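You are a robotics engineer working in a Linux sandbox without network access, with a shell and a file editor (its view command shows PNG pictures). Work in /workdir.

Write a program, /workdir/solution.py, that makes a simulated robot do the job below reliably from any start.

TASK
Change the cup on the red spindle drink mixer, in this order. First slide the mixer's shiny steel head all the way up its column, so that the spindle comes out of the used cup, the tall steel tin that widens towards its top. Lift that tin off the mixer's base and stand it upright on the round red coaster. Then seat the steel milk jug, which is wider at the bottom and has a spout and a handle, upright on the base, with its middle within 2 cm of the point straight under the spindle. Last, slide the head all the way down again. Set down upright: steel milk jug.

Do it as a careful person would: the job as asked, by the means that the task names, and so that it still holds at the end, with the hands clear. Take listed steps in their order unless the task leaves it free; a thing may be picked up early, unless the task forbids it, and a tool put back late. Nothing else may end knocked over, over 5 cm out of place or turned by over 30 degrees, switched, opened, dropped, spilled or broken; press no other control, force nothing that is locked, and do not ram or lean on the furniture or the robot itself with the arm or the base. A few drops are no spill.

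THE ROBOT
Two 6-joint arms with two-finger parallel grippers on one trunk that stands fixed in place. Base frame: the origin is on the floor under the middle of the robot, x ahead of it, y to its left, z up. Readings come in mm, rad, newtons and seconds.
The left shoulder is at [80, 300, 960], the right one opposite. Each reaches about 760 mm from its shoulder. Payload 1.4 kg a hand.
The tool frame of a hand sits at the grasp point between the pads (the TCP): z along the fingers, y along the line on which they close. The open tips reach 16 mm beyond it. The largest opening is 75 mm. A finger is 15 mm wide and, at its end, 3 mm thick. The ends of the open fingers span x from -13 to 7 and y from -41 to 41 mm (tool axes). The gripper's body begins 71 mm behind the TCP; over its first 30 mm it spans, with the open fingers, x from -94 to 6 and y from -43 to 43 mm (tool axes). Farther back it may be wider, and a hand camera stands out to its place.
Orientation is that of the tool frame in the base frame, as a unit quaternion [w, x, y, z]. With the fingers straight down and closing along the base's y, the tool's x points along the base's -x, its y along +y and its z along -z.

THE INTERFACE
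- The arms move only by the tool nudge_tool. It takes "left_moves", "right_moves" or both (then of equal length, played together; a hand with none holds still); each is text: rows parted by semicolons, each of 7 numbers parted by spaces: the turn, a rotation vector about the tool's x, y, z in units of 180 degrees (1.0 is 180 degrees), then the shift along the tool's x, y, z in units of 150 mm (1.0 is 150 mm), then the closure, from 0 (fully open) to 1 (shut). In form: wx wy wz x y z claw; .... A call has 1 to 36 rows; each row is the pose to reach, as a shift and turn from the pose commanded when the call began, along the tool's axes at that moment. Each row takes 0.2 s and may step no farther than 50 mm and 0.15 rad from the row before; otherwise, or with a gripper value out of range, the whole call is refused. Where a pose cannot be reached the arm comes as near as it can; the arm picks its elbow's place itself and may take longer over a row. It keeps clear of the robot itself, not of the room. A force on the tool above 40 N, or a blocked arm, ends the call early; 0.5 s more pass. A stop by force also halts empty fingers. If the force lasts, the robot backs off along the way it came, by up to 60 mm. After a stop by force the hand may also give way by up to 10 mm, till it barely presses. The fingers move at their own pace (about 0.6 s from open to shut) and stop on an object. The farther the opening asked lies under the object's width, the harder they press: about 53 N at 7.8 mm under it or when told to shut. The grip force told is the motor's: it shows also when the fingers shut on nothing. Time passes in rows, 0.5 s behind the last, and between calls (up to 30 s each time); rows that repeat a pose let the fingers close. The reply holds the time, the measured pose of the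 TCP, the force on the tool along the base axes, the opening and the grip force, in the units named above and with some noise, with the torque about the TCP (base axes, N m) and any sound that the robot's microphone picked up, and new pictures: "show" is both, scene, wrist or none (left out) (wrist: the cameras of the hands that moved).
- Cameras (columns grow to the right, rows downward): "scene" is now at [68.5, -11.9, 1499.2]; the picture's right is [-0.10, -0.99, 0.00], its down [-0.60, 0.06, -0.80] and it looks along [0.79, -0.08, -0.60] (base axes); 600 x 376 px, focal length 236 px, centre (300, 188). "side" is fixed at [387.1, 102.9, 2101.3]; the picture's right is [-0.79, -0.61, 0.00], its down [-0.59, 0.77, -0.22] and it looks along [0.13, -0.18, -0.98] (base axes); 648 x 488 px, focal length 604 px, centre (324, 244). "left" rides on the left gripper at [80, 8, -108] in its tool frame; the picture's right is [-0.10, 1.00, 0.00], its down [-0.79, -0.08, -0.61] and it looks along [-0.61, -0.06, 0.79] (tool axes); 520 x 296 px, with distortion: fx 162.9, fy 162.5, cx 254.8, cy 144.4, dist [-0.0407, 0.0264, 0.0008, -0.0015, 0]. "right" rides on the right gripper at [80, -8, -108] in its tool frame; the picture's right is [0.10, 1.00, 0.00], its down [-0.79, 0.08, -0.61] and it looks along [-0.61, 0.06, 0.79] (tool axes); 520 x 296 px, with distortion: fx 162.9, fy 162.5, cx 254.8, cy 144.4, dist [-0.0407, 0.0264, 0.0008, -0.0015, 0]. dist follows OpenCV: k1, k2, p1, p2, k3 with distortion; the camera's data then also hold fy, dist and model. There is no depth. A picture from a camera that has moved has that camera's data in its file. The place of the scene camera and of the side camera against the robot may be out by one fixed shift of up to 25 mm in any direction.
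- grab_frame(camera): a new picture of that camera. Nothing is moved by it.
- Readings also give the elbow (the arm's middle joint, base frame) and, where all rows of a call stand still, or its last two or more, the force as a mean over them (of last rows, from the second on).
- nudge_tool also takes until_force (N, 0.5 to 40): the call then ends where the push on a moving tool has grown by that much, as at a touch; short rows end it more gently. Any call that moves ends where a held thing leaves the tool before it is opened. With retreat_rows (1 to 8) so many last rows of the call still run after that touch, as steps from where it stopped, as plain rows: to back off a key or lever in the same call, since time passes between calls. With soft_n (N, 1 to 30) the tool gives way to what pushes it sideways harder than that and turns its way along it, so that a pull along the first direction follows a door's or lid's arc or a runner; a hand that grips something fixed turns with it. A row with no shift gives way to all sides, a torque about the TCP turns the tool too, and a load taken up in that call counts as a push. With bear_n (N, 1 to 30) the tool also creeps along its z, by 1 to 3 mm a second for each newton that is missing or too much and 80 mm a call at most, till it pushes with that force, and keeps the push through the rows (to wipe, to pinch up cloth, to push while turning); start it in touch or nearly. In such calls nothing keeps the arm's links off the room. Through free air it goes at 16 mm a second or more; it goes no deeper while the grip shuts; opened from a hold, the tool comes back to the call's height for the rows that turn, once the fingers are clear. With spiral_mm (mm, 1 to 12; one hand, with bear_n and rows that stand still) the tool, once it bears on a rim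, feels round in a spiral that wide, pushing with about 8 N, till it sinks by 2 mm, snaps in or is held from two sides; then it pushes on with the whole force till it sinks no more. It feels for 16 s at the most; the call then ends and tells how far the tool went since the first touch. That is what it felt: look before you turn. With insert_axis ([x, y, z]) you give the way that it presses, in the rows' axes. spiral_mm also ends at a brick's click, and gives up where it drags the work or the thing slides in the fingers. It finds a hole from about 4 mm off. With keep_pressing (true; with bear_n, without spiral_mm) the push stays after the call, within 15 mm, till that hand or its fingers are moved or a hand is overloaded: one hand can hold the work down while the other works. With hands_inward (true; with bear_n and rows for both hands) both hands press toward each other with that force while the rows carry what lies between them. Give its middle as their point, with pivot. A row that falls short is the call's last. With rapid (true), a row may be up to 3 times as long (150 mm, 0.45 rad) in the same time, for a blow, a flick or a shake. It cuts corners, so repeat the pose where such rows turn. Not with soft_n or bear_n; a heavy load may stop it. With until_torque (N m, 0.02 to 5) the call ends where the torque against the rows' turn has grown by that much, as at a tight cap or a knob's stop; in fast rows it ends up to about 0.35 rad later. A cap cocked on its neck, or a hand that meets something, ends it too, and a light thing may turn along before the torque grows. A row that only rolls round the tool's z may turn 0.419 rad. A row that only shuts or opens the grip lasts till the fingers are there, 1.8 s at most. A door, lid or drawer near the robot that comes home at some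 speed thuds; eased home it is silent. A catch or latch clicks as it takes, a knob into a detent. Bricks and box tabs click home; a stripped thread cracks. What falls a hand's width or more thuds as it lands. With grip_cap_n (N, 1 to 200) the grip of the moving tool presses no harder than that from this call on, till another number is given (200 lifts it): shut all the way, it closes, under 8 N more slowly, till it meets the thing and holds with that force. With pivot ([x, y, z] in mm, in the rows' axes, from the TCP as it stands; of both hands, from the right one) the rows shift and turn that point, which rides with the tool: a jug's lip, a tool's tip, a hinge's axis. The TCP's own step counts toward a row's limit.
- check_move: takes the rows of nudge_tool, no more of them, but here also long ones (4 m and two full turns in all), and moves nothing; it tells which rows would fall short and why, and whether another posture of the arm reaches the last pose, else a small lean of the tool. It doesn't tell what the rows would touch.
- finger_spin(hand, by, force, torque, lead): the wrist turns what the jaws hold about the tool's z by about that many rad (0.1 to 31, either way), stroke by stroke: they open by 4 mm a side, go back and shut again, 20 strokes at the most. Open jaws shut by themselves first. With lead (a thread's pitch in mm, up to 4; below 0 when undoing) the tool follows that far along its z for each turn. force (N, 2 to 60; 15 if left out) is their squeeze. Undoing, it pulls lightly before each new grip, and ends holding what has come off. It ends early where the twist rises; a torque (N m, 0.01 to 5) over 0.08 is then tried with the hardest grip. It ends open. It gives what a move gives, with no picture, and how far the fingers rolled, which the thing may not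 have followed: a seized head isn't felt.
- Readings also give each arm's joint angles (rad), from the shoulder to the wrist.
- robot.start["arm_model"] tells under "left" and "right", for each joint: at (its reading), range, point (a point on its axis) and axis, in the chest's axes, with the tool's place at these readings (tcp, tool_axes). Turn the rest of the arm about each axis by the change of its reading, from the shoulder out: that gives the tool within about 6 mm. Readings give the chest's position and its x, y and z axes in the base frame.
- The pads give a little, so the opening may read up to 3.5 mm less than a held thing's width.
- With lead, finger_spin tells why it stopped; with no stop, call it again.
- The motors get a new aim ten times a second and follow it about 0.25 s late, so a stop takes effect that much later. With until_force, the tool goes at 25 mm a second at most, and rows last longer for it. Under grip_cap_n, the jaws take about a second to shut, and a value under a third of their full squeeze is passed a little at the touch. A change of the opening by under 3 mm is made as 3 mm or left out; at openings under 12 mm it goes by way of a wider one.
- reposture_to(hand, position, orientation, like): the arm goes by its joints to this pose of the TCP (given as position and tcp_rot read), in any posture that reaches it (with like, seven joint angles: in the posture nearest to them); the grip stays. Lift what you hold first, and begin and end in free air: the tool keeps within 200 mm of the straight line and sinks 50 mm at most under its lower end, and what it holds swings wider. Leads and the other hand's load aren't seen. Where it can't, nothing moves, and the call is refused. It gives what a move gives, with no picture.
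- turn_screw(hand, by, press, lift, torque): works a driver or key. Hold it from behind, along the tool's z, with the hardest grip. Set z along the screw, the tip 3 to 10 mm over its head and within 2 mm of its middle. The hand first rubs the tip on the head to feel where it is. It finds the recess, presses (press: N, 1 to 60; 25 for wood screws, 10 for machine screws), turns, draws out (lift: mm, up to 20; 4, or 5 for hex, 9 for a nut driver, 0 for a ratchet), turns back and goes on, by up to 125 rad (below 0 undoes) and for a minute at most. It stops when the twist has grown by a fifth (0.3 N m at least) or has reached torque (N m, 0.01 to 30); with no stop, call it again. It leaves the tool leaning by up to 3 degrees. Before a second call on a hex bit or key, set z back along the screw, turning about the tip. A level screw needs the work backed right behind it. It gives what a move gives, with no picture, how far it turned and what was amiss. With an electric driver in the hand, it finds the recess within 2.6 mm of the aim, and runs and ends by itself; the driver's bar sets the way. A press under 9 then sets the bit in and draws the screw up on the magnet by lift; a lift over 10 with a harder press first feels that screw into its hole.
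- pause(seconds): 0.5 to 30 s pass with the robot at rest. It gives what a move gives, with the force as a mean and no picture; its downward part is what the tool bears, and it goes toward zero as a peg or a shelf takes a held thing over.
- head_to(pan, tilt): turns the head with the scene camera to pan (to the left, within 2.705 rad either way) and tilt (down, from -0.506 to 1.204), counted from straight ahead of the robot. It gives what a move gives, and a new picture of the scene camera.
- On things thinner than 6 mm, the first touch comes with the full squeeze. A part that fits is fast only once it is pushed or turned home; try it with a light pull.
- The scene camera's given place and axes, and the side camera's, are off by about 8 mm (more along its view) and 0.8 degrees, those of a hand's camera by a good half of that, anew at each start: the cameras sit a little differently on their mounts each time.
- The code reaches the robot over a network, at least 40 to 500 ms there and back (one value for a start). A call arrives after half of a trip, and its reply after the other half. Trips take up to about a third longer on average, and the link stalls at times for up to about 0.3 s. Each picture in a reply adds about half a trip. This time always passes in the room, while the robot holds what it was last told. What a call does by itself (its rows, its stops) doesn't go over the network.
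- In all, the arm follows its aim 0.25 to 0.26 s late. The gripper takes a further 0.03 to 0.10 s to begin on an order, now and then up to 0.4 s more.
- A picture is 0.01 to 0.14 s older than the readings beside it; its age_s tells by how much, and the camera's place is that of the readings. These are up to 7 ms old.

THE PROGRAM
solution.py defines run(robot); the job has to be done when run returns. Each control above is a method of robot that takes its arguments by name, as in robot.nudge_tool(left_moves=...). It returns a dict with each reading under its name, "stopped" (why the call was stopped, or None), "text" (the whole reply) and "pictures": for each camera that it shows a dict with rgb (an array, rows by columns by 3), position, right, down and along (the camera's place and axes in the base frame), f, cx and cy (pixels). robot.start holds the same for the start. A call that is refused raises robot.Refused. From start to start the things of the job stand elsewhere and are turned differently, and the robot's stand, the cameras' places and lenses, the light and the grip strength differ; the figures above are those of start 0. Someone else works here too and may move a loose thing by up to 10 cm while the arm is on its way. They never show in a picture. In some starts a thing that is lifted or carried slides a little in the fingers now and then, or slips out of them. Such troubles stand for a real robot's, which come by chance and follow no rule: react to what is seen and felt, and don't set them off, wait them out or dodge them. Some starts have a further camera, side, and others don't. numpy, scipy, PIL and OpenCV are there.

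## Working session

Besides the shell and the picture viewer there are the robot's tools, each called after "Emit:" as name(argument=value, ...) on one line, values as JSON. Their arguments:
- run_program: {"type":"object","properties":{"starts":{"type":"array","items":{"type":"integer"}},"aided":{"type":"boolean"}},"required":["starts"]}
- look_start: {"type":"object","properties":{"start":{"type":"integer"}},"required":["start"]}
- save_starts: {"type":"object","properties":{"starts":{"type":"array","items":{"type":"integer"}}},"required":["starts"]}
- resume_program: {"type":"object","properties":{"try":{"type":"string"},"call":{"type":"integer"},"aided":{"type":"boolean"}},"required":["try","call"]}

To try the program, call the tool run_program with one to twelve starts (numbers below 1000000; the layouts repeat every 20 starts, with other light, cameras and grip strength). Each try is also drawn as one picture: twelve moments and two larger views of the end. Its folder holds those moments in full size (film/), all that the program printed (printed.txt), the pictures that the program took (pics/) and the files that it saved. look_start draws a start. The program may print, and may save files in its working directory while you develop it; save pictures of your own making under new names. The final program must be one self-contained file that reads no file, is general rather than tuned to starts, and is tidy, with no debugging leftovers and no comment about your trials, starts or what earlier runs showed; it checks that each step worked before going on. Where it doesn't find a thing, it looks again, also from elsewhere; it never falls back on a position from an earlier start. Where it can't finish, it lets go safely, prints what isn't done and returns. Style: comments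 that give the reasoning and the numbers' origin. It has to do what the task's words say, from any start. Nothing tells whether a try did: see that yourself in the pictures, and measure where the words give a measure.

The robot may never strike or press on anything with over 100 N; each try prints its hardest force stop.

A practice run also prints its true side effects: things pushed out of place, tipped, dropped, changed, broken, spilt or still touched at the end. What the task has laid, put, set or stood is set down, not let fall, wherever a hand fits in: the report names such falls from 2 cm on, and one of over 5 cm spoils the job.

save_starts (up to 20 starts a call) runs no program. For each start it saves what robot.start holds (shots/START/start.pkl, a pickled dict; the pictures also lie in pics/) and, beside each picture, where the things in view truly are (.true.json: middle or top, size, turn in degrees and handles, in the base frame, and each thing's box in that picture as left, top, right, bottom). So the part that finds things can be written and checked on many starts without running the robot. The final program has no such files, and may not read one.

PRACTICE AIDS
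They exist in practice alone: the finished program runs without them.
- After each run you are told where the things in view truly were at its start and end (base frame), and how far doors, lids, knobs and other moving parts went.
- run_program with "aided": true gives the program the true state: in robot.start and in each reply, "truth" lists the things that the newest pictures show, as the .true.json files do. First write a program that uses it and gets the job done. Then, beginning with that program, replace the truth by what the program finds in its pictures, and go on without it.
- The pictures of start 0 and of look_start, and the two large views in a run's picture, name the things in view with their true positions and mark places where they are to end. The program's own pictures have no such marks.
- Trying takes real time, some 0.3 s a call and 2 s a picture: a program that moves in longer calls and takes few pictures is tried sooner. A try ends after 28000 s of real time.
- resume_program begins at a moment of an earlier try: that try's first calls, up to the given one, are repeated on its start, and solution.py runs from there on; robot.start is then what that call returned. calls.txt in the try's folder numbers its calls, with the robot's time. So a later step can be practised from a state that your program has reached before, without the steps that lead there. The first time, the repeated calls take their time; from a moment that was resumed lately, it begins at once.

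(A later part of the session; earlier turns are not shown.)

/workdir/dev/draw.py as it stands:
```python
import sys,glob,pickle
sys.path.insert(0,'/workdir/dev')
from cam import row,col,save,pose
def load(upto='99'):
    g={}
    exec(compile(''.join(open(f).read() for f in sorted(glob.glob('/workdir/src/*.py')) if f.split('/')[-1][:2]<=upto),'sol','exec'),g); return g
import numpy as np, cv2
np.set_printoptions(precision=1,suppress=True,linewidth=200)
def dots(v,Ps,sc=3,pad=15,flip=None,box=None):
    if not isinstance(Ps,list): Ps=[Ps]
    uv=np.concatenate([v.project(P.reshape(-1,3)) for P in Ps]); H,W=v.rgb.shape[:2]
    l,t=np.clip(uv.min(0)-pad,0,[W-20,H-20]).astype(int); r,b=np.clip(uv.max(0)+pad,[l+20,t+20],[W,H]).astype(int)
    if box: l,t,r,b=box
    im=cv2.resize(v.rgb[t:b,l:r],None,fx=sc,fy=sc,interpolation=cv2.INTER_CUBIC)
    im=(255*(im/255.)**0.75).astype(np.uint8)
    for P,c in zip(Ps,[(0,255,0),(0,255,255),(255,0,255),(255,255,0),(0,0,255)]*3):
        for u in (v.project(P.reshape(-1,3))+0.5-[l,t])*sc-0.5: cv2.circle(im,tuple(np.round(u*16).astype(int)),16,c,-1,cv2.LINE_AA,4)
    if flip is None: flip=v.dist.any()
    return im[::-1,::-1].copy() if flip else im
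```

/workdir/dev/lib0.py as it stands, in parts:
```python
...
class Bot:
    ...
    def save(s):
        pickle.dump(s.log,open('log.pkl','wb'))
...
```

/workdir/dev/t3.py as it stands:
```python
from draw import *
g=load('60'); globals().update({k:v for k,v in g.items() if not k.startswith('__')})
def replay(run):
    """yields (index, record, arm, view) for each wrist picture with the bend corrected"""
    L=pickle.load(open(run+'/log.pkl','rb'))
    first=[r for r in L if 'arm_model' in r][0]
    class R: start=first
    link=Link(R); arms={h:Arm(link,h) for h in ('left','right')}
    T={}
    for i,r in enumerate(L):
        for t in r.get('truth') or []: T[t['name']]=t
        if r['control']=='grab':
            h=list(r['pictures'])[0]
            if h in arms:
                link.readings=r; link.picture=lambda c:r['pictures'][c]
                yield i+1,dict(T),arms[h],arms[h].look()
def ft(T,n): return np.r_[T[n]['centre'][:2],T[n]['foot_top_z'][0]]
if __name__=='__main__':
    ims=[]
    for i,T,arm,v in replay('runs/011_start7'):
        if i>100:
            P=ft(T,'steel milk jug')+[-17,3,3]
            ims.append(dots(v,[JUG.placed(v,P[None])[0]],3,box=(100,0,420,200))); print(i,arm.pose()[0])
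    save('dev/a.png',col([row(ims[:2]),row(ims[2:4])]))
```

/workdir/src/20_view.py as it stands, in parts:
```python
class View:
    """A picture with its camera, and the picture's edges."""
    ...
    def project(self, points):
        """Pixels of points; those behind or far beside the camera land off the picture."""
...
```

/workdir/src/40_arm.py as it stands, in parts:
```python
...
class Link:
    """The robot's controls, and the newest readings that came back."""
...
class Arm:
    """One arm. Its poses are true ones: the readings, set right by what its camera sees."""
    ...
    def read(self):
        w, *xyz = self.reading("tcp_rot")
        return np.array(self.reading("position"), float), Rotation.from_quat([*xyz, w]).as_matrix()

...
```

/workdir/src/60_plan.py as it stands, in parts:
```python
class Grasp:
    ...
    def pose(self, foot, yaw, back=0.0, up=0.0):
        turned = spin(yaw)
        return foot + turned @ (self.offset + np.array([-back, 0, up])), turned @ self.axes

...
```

```bash
cd /workdir; cat > dev/a3.py <<'E'
from t3 import *
import glob,sys
for s,lo,hi in (('30',36,56),('21',38,60)):
    L=pickle.load(open(f'runs/012_start{s}/log.pkl','rb')); first=[r for r in L if 'arm_model' in r][0]
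    class R: start=first
    link=Link(R); a=Arm(link,'right')
    for i,r in enumerate(L):
        fresh={t['name']:t for t in r.get('truth') or []}; link.readings=r
        if lo<=i+1<=hi and 'mixing tin' in fresh:
            p,A=a.read(); t=fresh['mixing tin']; j=fresh.get('steel milk jug',{})
            print(i+1,r['time_s'],r['control'][:4],p,'in tool',A.T@(t['centre']-p),t['centre'],t['foot_top_z'][0],'tilt',t['tilt'],'yaw',t['yaw'],'op',r['right_opening'],j.get('centre'))
E
python3 dev/a3.py; grep PLAN runs/012_*/printed.txt | sed 's/.*start//;s/.printed.txt:PLAN//' | tr '\n' ';'
```

```text
36 76.2 nudg [ 652.1 -333.  1073.3] in tool [75.3 37.2 54. ] [670.0, -290.0, 985.0] 920.0 tilt 0 yaw 0.0 op 28.1 [601.0, -137.0, 955.0]
37 78.0 nudg [ 671.  -334.2 1047.8] in tool [59.9 40.1 26.6] [670.0, -290.0, 985.0] 920.0 tilt 0 yaw 0.0 op 28.1 [601.0, -137.0, 955.0]
38 79.0 nudg [ 675.6 -334.1 1046. ] in tool [60.1 40.2 21.6] [670.0, -290.0, 985.0] 920.0 tilt 0 yaw 0.0 op 28.1 [601.0, -137.0, 955.0]
39 80.6 nudg [ 676.5 -333.6 1049.2] in tool [59.9 32.4 26.4] [676.0, -297.0, 986.0] 919.0 tilt 3 yaw -3.0 op 9.1 [601.0, -137.0, 955.0]
40 82.2 nudg [ 673.8 -334.7 1052.8] in tool [60.6 33.3 28.9] [674.0, -297.0, 988.0] 921.0 tilt 2 yaw -4.0 op 8.7 [601.0, -137.0, 955.0]
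41 83.2 nudg [ 675.3 -334.3 1057.6] in tool [60.7 32.2 27.8] [675.0, -298.0, 993.0] 925.0 tilt 3 yaw -4.0 op 8.7 [601.0, -137.0, 955.0]
42 84.1 nudg [ 675.7 -334.1 1063.1] in tool [61.  32.1 28.1] [676.0, -298.0, 998.0] 930.0 tilt 3 yaw -4.0 op 8.7 [601.0, -137.0, 955.0]
43 84.1 grab [ 675.7 -334.1 1063.1] in tool [61.  32.1 28.1] [676.0, -298.0, 998.0] 930.0 tilt 3 yaw -4.0 op 8.7 [601.0, -137.0, 955.0]
44 86.5 nudg [ 667.9 -330.1 1057.8] in tool [61.4 30.4 28.3] [668.0, -296.0, 992.0] 924.0 tilt 3 yaw -5.0 op 8.7 [601.0, -137.0, 955.0]
45 87.4 nudg [ 664.3 -328.7 1070.2] in tool [60.8 29.5 28.9] [667.0, -295.0, 1005.0] 936.0 tilt 4 yaw -5.0 op 8.7 [601.0, -137.0, 955.0]
46 91.3 nudg [ 504.8 -260.9 1056.1] in tool [54.5 32.4 41.7] [522.0, -224.0, 992.0] 917.0 tilt 13 yaw -15.0 op 6.5 [601.0, -137.0, 955.0]
47 92.3 nudg [ 504.5 -262.2 1051.7] in tool [54.3 33.6 41.8] [522.0, -224.0, 988.0] 913.0 tilt 13 yaw -15.0 op 6.5 [601.0, -137.0, 955.0]
48 95.3 nudg [ 504.  -185.9 1161.7] in tool [54.6 32.4 42.3] [522.0, -148.0, 1098.0] 1023.0 tilt 13 yaw -15.0 op 6.5 [601.0, -137.0, 955.0]
49 97.1 nudg [ 504.8 -110.4 1161.8] in tool [54.6 31.5 43.1] [524.0, -73.0, 1098.0] 1022.0 tilt 14 yaw -14.0 op 6.5 [601.0, -137.0, 955.0]
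50 101.3 nudg [ 543.8  -34.9 1053.2] in tool [54.6 32.8 45.7] [551.0, 8.0, 988.0] 911.0 tilt 16 yaw 4.0 op 6.1 [601.0, -137.0, 955.0]
51 102.9 nudg [ 564.5  -17.  1053. ] in tool [55.  33.4 45.4] [564.0, 26.0, 987.0] 910.0 tilt 16 yaw 14.0 op 6.1 [601.0, -137.0, 955.0]
52 103.9 nudg [ 568.1  -18.9 1044.9] in tool [54.8 32.8 44.9] [566.0, 23.0, 979.0] 902.0 tilt 15 yaw 15.0 op 6.1 [601.0, -137.0, 955.0]
53 103.9 grab [ 568.1  -18.9 1044.9] in tool [54.8 32.8 44.9] [566.0, 23.0, 979.0] 902.0 tilt 15 yaw 15.0 op 6.1 [601.0, -137.0, 955.0]
54 107.3 nudg [ 567.7  -24.2 1050.1] in tool [53.3 31.7 46.1] [555.0, 12.0, 983.0] 915.0 tilt 4 yaw 15.0 op 6.1 [601.0, -137.0, 955.0]
55 108.4 nudg [ 568.3  -24.7 1048.5] in tool [54.  32.2 46.2] [555.0, 12.0, 981.0] 913.0 tilt 4 yaw 15.0 op 6.1 [601.0, -137.0, 955.0]
56 109.4 nudg [ 567.2  -25.3 1038.1] in tool [53.6 32.3 45.8] [553.0, 11.0, 971.0] 903.0 tilt 3 yaw 15.0 op 6.1 [601.0, -137.0, 955.0]
38 89.1 nudg [ 674.1 -152.9 1042.8] in tool [ 60.3 -32.2   7.8] [670.0, -190.0, 985.0] 920.0 tilt 0 yaw 0.0 op 28.2 [531.0, 51.0, 955.0]
39 90.9 nudg [ 674.3 -152.8 1043.8] in tool [ 60.4 -29.6  10.1] [672.0, -187.0, 985.0] 920.0 tilt 0 yaw 2.0 op 8.2 [531.0, 51.0, 955.0]
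40 92.7 nudg [ 674.9 -152.4 1055.1] in tool [ 58.7 -31.9  20.2] [683.0, -187.0, 995.0] 926.0 tilt 5 yaw 10.0 op 4.8 [531.0, 51.0, 955.0]
41 92.7 grab [ 674.9 -152.4 1055.1] in tool [ 58.7 -31.9  20.2] [683.0, -187.0, 995.0] 926.0 tilt 5 yaw 10.0 op 4.8 [531.0, 51.0, 955.0]
42 95.7 nudg [ 662.4 -154.8 1049.8] in tool [ 59.6 -34.2  20.4] [670.0, -192.0, 989.0] 920.0 tilt 4 yaw 9.0 op 4.8 [531.0, 51.0, 955.0]
43 97.1 nudg [ 658.5 -154.3 1065.3] in tool [ 58.9 -34.2  20.8] [668.0, -191.0, 1005.0] 935.0 tilt 6 yaw 9.0 op 4.8 [531.0, 51.0, 955.0]
44 101.7 nudg [ 487.9 -101.8 1046.4] in tool [ 57.7 -32.1  20.9] [503.0, -134.0, 987.0] 917.0 tilt 6 yaw 19.0 op 4.8 [531.0, 51.0, 955.0]
45 106.4 nudg [ 499.3  -54.5 1058.5] in tool [ 58.  -34.5  24.8] [538.0, -66.0, 999.0] 927.0 tilt 8 yaw 59.0 op 4.8 [531.0, 51.0, 955.0]
46 107.6 nudg [ 504.3  -52.9 1048.4] in tool [ 58.4 -35.1  24.4] [542.0, -66.0, 988.0] 917.0 tilt 6 yaw 59.0 op 4.8 [531.0, 51.0, 955.0]
47 110.0 nudg [ 579.9  -22.6 1050.2] in tool [ 59.4 -34.5  25. ] [618.0, -35.0, 989.0] 918.0 tilt 7 yaw 59.0 op 4.8 [531.0, 51.0, 955.0]
48 112.6 nudg [ 625.3   52.6 1052.3] in tool [ 60.1 -33.   26.7] [663.0, 42.0, 990.0] 919.0 tilt 7 yaw 60.0 op 4.8 [531.0, 51.0, 955.0]
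49 112.6 grab [ 625.3   52.6 1052.3] in tool [ 60.1 -33.   26.7] [663.0, 42.0, 990.0] 919.0 tilt 7 yaw 60.0 op 4.8 [531.0, 51.0, 955.0]
50 115.6 nudg [ 621.9   52.8 1050.1] in tool [ 60.1 -33.9  26.9] [659.0, 42.0, 987.0] 917.0 tilt 5 yaw 60.0 op 4.8 [531.0, 51.0, 955.0]
51 116.9 nudg [ 620.1   53.3 1035.3] in tool [ 63.4 -34.9  31.8] [659.0, 45.0, 967.0] 899.0 tilt 5 yaw 61.0 op 2.0 [531.0, 51.0, 955.0]
52 118.1 nudg [ 618.7   53.9 1039.1] in tool [ 63.1 -34.6  31.5] [657.0, 46.0, 971.0] 902.0 tilt 5 yaw 61.0 op 2.0 [531.0, 51.0, 955.0]
53 119.3 nudg [ 618.3   53.5 1040.1] in tool [ 63.7 -34.8  32.5] [657.0, 46.0, 971.0] 902.0 tilt 5 yaw 61.0 op 2.0 [531.0, 51.0, 955.0]
54 120.5 nudg [ 619.2   53.8 1041.5] in tool [ 64.2 -34.5  32.6] [658.0, 47.0, 972.0] 903.0 tilt 5 yaw 61.0 op 2.0 [531.0, 51.0, 955.0]
55 121.7 nudg [ 619.3   54.3 1036.3] in tool [ 63.2 -34.7  31.8] [658.0, 47.0, 968.0] 898.0 tilt 5 yaw 61.0 op 2.0 [531.0, 51.0, 955.0]
56 122.9 nudg [ 619.6   54.5 1035.9] in tool [ 63.  -34.5  32.3] [659.0, 48.0, 968.0] 898.0 tilt 6 yaw 61.0 op 2.0 [531.0, 51.0, 955.0]
57 124.1 nudg [ 619.6   54.6 1035.6] in tool [ 63.2 -34.9  32.2] [660.0, 48.0, 968.0] 898.0 tilt 6 yaw 61.0 op 2.0 [531.0, 51.0, 955.0]
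58 125.3 nudg [ 619.5   54.9 1034.6] in tool [ 62.2 -35.3  31.9] [660.0, 48.0, 968.0] 898.0 tilt 6 yaw 61.0 op 2.0 [531.0, 51.0, 955.0]
59 127.1 nudg [ 619.5   54.9 1034.7] in tool [ 62.7 -35.6  41.7] [665.0, 56.0, 965.0] 900.0 tilt 0 yaw 64.0 op 28.2 [531.0, 51.0, 955.0]
60 129.7 nudg [ 594.4   10.7 1070.6] in tool [ 82.8 -34.2 100.9] [665.0, 56.0, 965.0] 900.0 tilt 0 yaw 64.0 op 28.2 [531.0, 51.0, 955.0]
20 tin right -1 25 20.0 [ 540. -120.  900.] 20.0;20 tin left 1 17 -40.0 None -10.0;20 tin left 1 17 -40.0 None -10.0;21 tin right 1 17 10.0 [660.  45. 900.] 60.0;21 tin left 1 25 -30.0 None -10.0;21 jug right -1 25 30.0 None -10.0;22 tin right -1 25 20.0 None 40.0;22 jug right -1 25 30.0 None -10.0;23 tin right -1 25 10.0 [540. -90. 900.] 20.0;23 tin left 1 25 -40.0 None -10.0;23 jug right -1 25 30.0 None -10.0;24 tin right -1 25 10.0 [585. -15. 900.] 30.0;24 tin right -1 25 10.0 [585. -15. 900.] 30.0;24 tin right -1 25 0.0 [600. -15. 900.] 30.0;25 tin right -1 25 10.0 [540. -30. 900.] 30.0;25 tin left 1 35 -30.0 None 0.0;25 jug right -1 25 30.0 None -10.0;26 tin right -1 25 10.0 [ 540. -165.  900.] 10.0;26 tin left 1 25 -30.0 None 0.0;26 tin left 1 35 0.0 None 0.0;26 jug right -1 25 30.0 None -10.0;28 tin right -1 25 20.0 [540. 165. 900.] 30.0;28 tin left 1 35 -10.0 None 0.0;28 jug right -1 25 30.0 None -10.0;30 tin right -1 25 0.0 [555.  15. 900.] 30.0;30 tin left 1 35 -30.0 None -10.0;30 jug right -1 25 30.0 None -10.0;34 tin right -1 25 0.0 [570. -60. 900.] 20.0;34 tin left 1 25 -40.0 None -10.0;34 jug right -1 25 30.0 None -10.0;36 tin right -1 17 10.0 [585. 135. 900.] 30.0;36 tin left 1 35 -20.0 None -10.0;36 jug right -1 17 30.0 None -10.0;
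```

```bash
cd /workdir
cat > dev/data.py <<'E'
from t3 import *
import glob
RUNS=sorted(glob.glob('/workdir/runs/012_*'))
def scenes(run):
    L=pickle.load(open(run+'/log.pkl','rb')); T={}
    for i,r in enumerate(L):
        for t in r.get('truth') or []: T[t['name']]=t
        if 'scene' in (r.get('pictures') or {}): yield i+1,dict(T),r,View(r['pictures']['scene'])
E
cat > dev/a4.py <<'E'
from data import *
ims=[]
for run in RUNS[:12:2]:
    S=[s for s in scenes(run) if abs(s[2]['head pan, tilt'][0])<0.05]
    ims.append(S[0][3].rgb)
save('dev/a.png',col([row(ims[:2]),row(ims[2:4]),row(ims[4:6])]))
E
python3 dev/a4.py
```

```text
(no output)
```

View /workdir/dev/a.png

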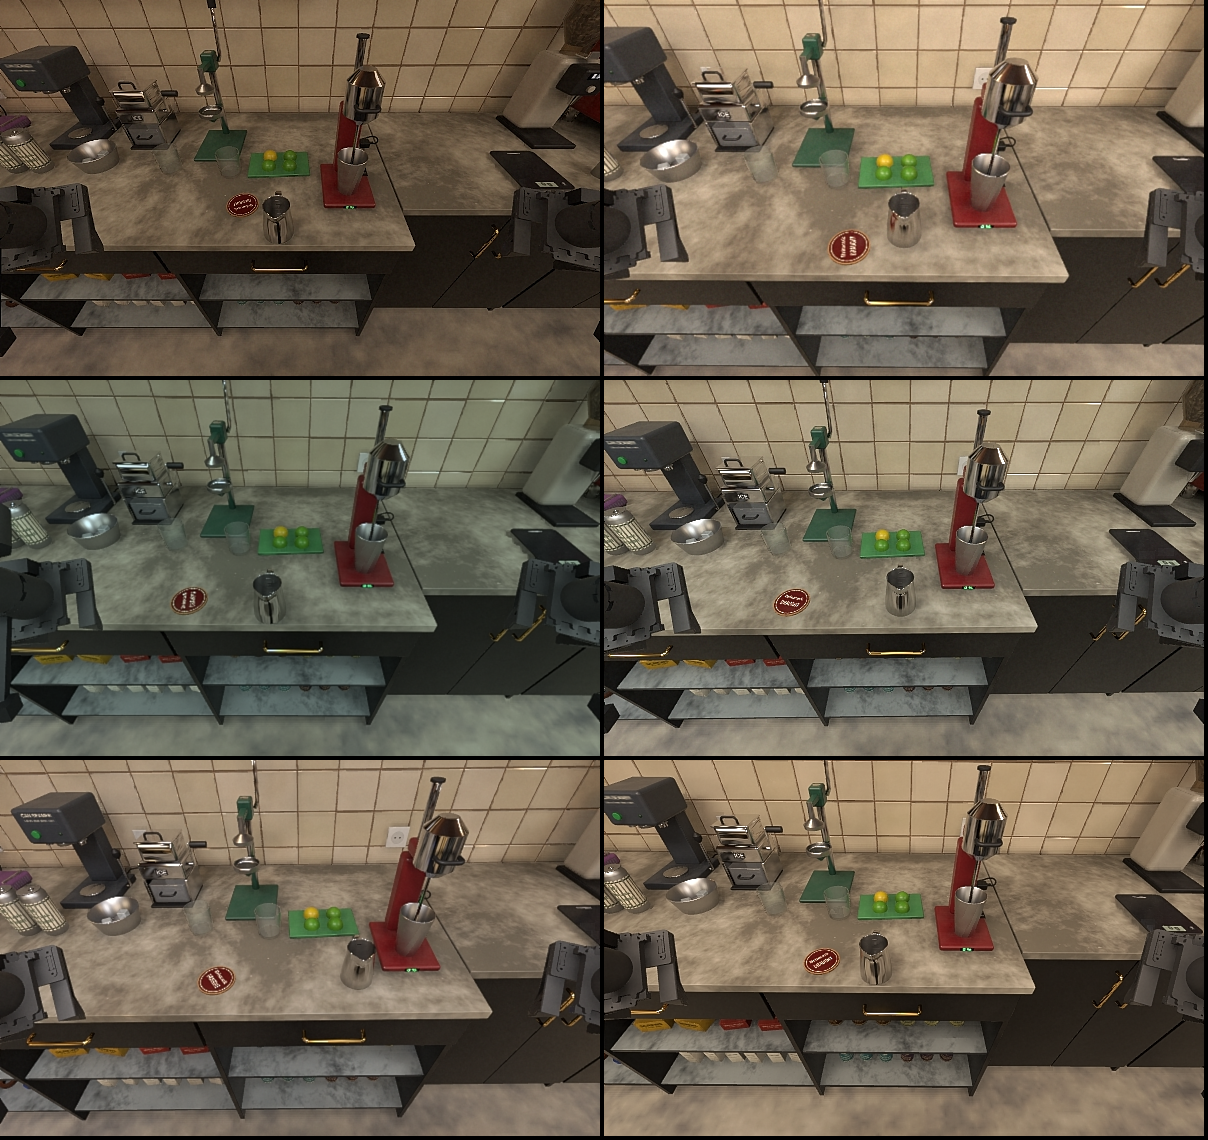

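```bash
cd /workdir; cat > dev/a4.py <<'E'
from data import *
ims=[]
for run in ('runs/012_start22',):
    for i,T,arm,v in replay(run):
        print(i,arm.name,arm.pose()[0],v.eye)
        ims.append((i,cv2.resize(v.rgb[::-1,::-1],None,fx=1.25,fy=1.25,interpolation=cv2.INTER_CUBIC)))
pick=[im for k,(i,im) in enumerate(ims) if k in (0,1,2,3,len(ims)-4,len(ims)-1)]
save('dev/a.png',col([row(pick[:2]),row(pick[2:4]),row(pick[4:6])]))
E
python3 dev/a4.py
```

```text
9 right [ 474.4 -193.  1106.2] [ 340.9 -204.  1117.4]
11 right [ 434.2 -196.3 1216.9] [ 329.6 -112.7 1200.4]
14 right [ 494.9 -193.8 1227.4] [ 387.5 -114.7 1208.6]
25 right [ 425.9 -196.4 1342.4] [ 318.2 -116.5 1330.1]
27 right [ 471.5 -193.2 1113.3] [ 337.6 -202.9 1118.5]
31 right [ 386.8   49.8 1111. ] [ 288.9  -42.  1118.4]
33 right [ 491.1 -236.2 1113.4] [ 367.2 -287.9 1117.5]
36 right [ 586.  -242.4 1079.5] [ 463.9 -291.2 1052.9]
42 right [ 630.4 -227.  1060.6] [ 508.7 -276.8 1033.2]
55 right [ 508.   115.5 1040.8] [ 411.4   25.  1016. ]
66 right [ 385.2   52.6 1106.7] [ 287.1  -39.3 1115.6]
71 right [ 474.9 -164.4 1108. ] [ 341.9 -147.7 1119.1]
73 right [ 419.7  -57.6 1109.6] [ 307.  -130.6 1116.1]
75 right [ 465.8  -55.9 1090.4] [ 353.4 -129.4 1084.9]
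78 right [ 502.4  -35.8 1042.8] [ 393.8 -110.6 1016.6]
86 right [ 547.2  -10.2 1020.3] [438.  -84.2 994.1]
93 right [ 463.3 -217.5 1056. ] [ 331.5 -204.2 1032.9]
107 right [ 473.2 -161.2 1109.4] [ 340.  -146.3 1117.6]
111 right [ 478.6 -191.5 1111.1] [ 344.6 -200.1 1117.9]
115 right [ 429.7 -204.3 1346.3] [ 326.2 -120.1 1330.2]
118 right [ 494.5 -195.5 1349.8] [ 387.9 -115.3 1331.3]
130 right [ 429.5 -193.3 1224. ] [ 322.3 -113.3 1208.3]
132 right [ 472.6 -194.5 1115.4] [ 338.8 -202.9 1118.8]
```

View /workdir/dev/a.png

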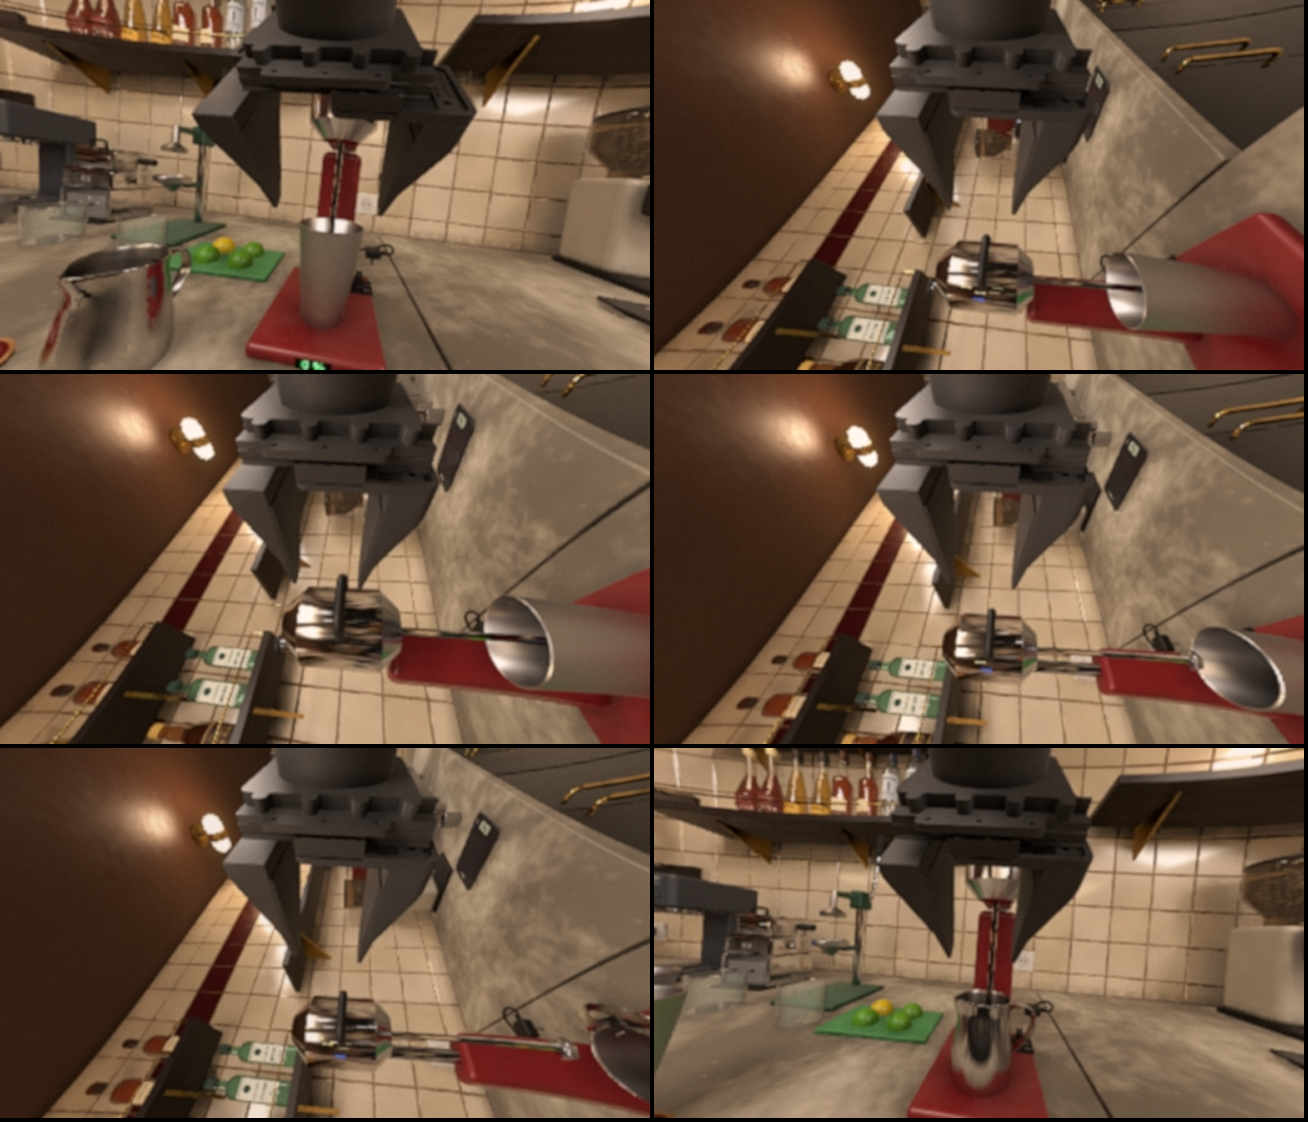

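```bash
cd /workdir; for s in 21 22 23 25 26 28 30 36; do echo -n "$s: "; grep "slid F\|thud" runs/012_start$s/printed.txt | awk '{if($1=="!!")printf "THUD "; else printf "%s:%s/%s ",$3,$4,$5}'; echo; done
cat > dev/a4.py <<'E'
from data import *
def box(xs,ys,zs,n=12):
    P=[]
    t=np.linspace(0,1,n)
    for a in (0,1):
        for b in (0,1):
            P+=[np.c_[xs[0]+t*(xs[1]-xs[0]),ys[a]+0*t,zs[b]+0*t],np.c_[xs[a]+0*t,ys[0]+t*(ys[1]-ys[0]),zs[b]+0*t],np.c_[xs[a]+0*t,ys[b]+0*t,zs[0]+t*(zs[1]-zs[0])]]
    return np.vstack(P)
ims=[]
for run in ('runs/012_start22','runs/012_start30'):
    S=list(scenes(run)); i,T,r,v=S[-3]
    print({k:T[k] for k in T if 'mixer' in k or 'spindle' in k} if not ims else '')
    seat=np.array(T['drink mixer base']['top'],float)
    c=v.project(seat+[0,0,230]).astype(int)
    im=dots(v,[seat[None]],5,box=(c[0]-55,max(c[1]-110,0),c[0]+45,c[1]+95)); ims.append(im)
save('dev/a.png',row(ims))
E
python3 dev/a4.py
```

```text
21: 18:51.4/51.8 18:100.6/100.9 18:120.1/120.0 18:120.3/120.0 -6:-58.0/60.7 THUD -6:-118.5/-0.0 -6:-119.4/-0.0 
22: 18:48.0/48.2 18:93.6/94.2 18:119.6/120.0 18:119.9/120.0 -6:-59.7/58.3 THUD -6:-118.0/-0.0 -6:-118.5/-0.0 
23: 18:52.2/52.9 18:100.7/101.2 18:120.0/120.0 18:119.8/120.0 -6:-63.3/55.1 THUD -6:-118.5/-0.0 -6:-119.2/-0.0 
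25: 18:49.4/49.9 18:97.7/98.1 18:119.7/120.0 18:119.6/120.0 -6:-60.4/57.9 THUD -6:-117.9/-0.0 -6:-118.9/-0.0 
26: 18:51.6/52.2 18:101.4/101.8 18:120.5/120.0 18:119.8/120.0 -6:-60.3/57.5 THUD -6:-117.7/-0.0 -6:-118.5/-0.0 
28: 18:51.8/52.1 18:101.8/102.2 18:120.0/120.0 18:120.4/120.0 -6:-59.7/58.0 THUD -6:-117.7/-0.0 -6:-118.9/-0.0 
30: 18:51.6/52.0 18:98.6/99.0 18:120.1/120.0 18:120.1/120.0 -6:-60.3/58.1 THUD -6:-118.4/-0.0 -6:-119.0/-0.0 
36: 18:52.9/52.5 18:104.5/104.9 18:120.0/120.0 18:119.4/120.0 -6:-63.3/55.0 THUD -6:-117.6/-0.0 -6:-118.7/-0.0 
{'mixer head': {'name': 'mixer head', 'centre': [634.0, -190.0, 1334.0], 'handles': [[550.0, -190.0, 1340.0]], 'moves': 'slides', 'axis': [0.0, 0.0, 1.0], 'now': 119.6, 'shut_open': [0.0, 120.0]}, 'drink mixer base': {'name': 'drink mixer base', 'top': [620.0, -190.0, 920.0], 'size': [80.0, 80.0], 'yaw': -90.0}, 'mixer spindle': {'name': 'mixer spindle', 'centre': [620.0, -190.0, 1157.0], 'moves': 'turns', 'axis': [0.0, 0.0, 1.0], 'pivot': [620.0, -190.0, 1220.0], 'now': -0.0, 'shut_open': [0.0, 360.0]}, 'drink mixer': {'name': 'drink mixer', 'centre': [655.0, -190.0, 1116.0], 'size': [160.0, 210.0, 432.0], 'yaw': -90.0, 'tilt': 0, 'foot_top_z': [900.0, 1332.0]}, 'drink mixer cord': {'name': 'drink mixer cord', 'centre': [850.0, -258.0, 929.0], 'corners': [[761.0, -190.0, 930.0], [759.0, -195.0, 926.0], [874.0, -342.0, 941.0], [903.0, -302.0, 935.0]], 'top_z': 950.0}, 'drink mixer plug': {'name': 'drink mixer plug', 'centre': [870.0, -290.0, 921.0], 'size': [36.0, 40.0, 43.0], 'yaw': 0.0, 'tilt': 1, 'foot_top_z': [900.0, 943.0]}, 'mixer speed knob': {'name': 'mixer speed knob', 'centre': [710.0, -245.0, 933.0], 'handles': [[710.0, -245.0, 939.0]], 'moves': 'turns', 'axis': [0.0, 0.0, -1.0], 'pivot': [710.0, -245.0, 920.0], 'now':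 0.0, 'shut_open': [0.0, 120.0]}}
```

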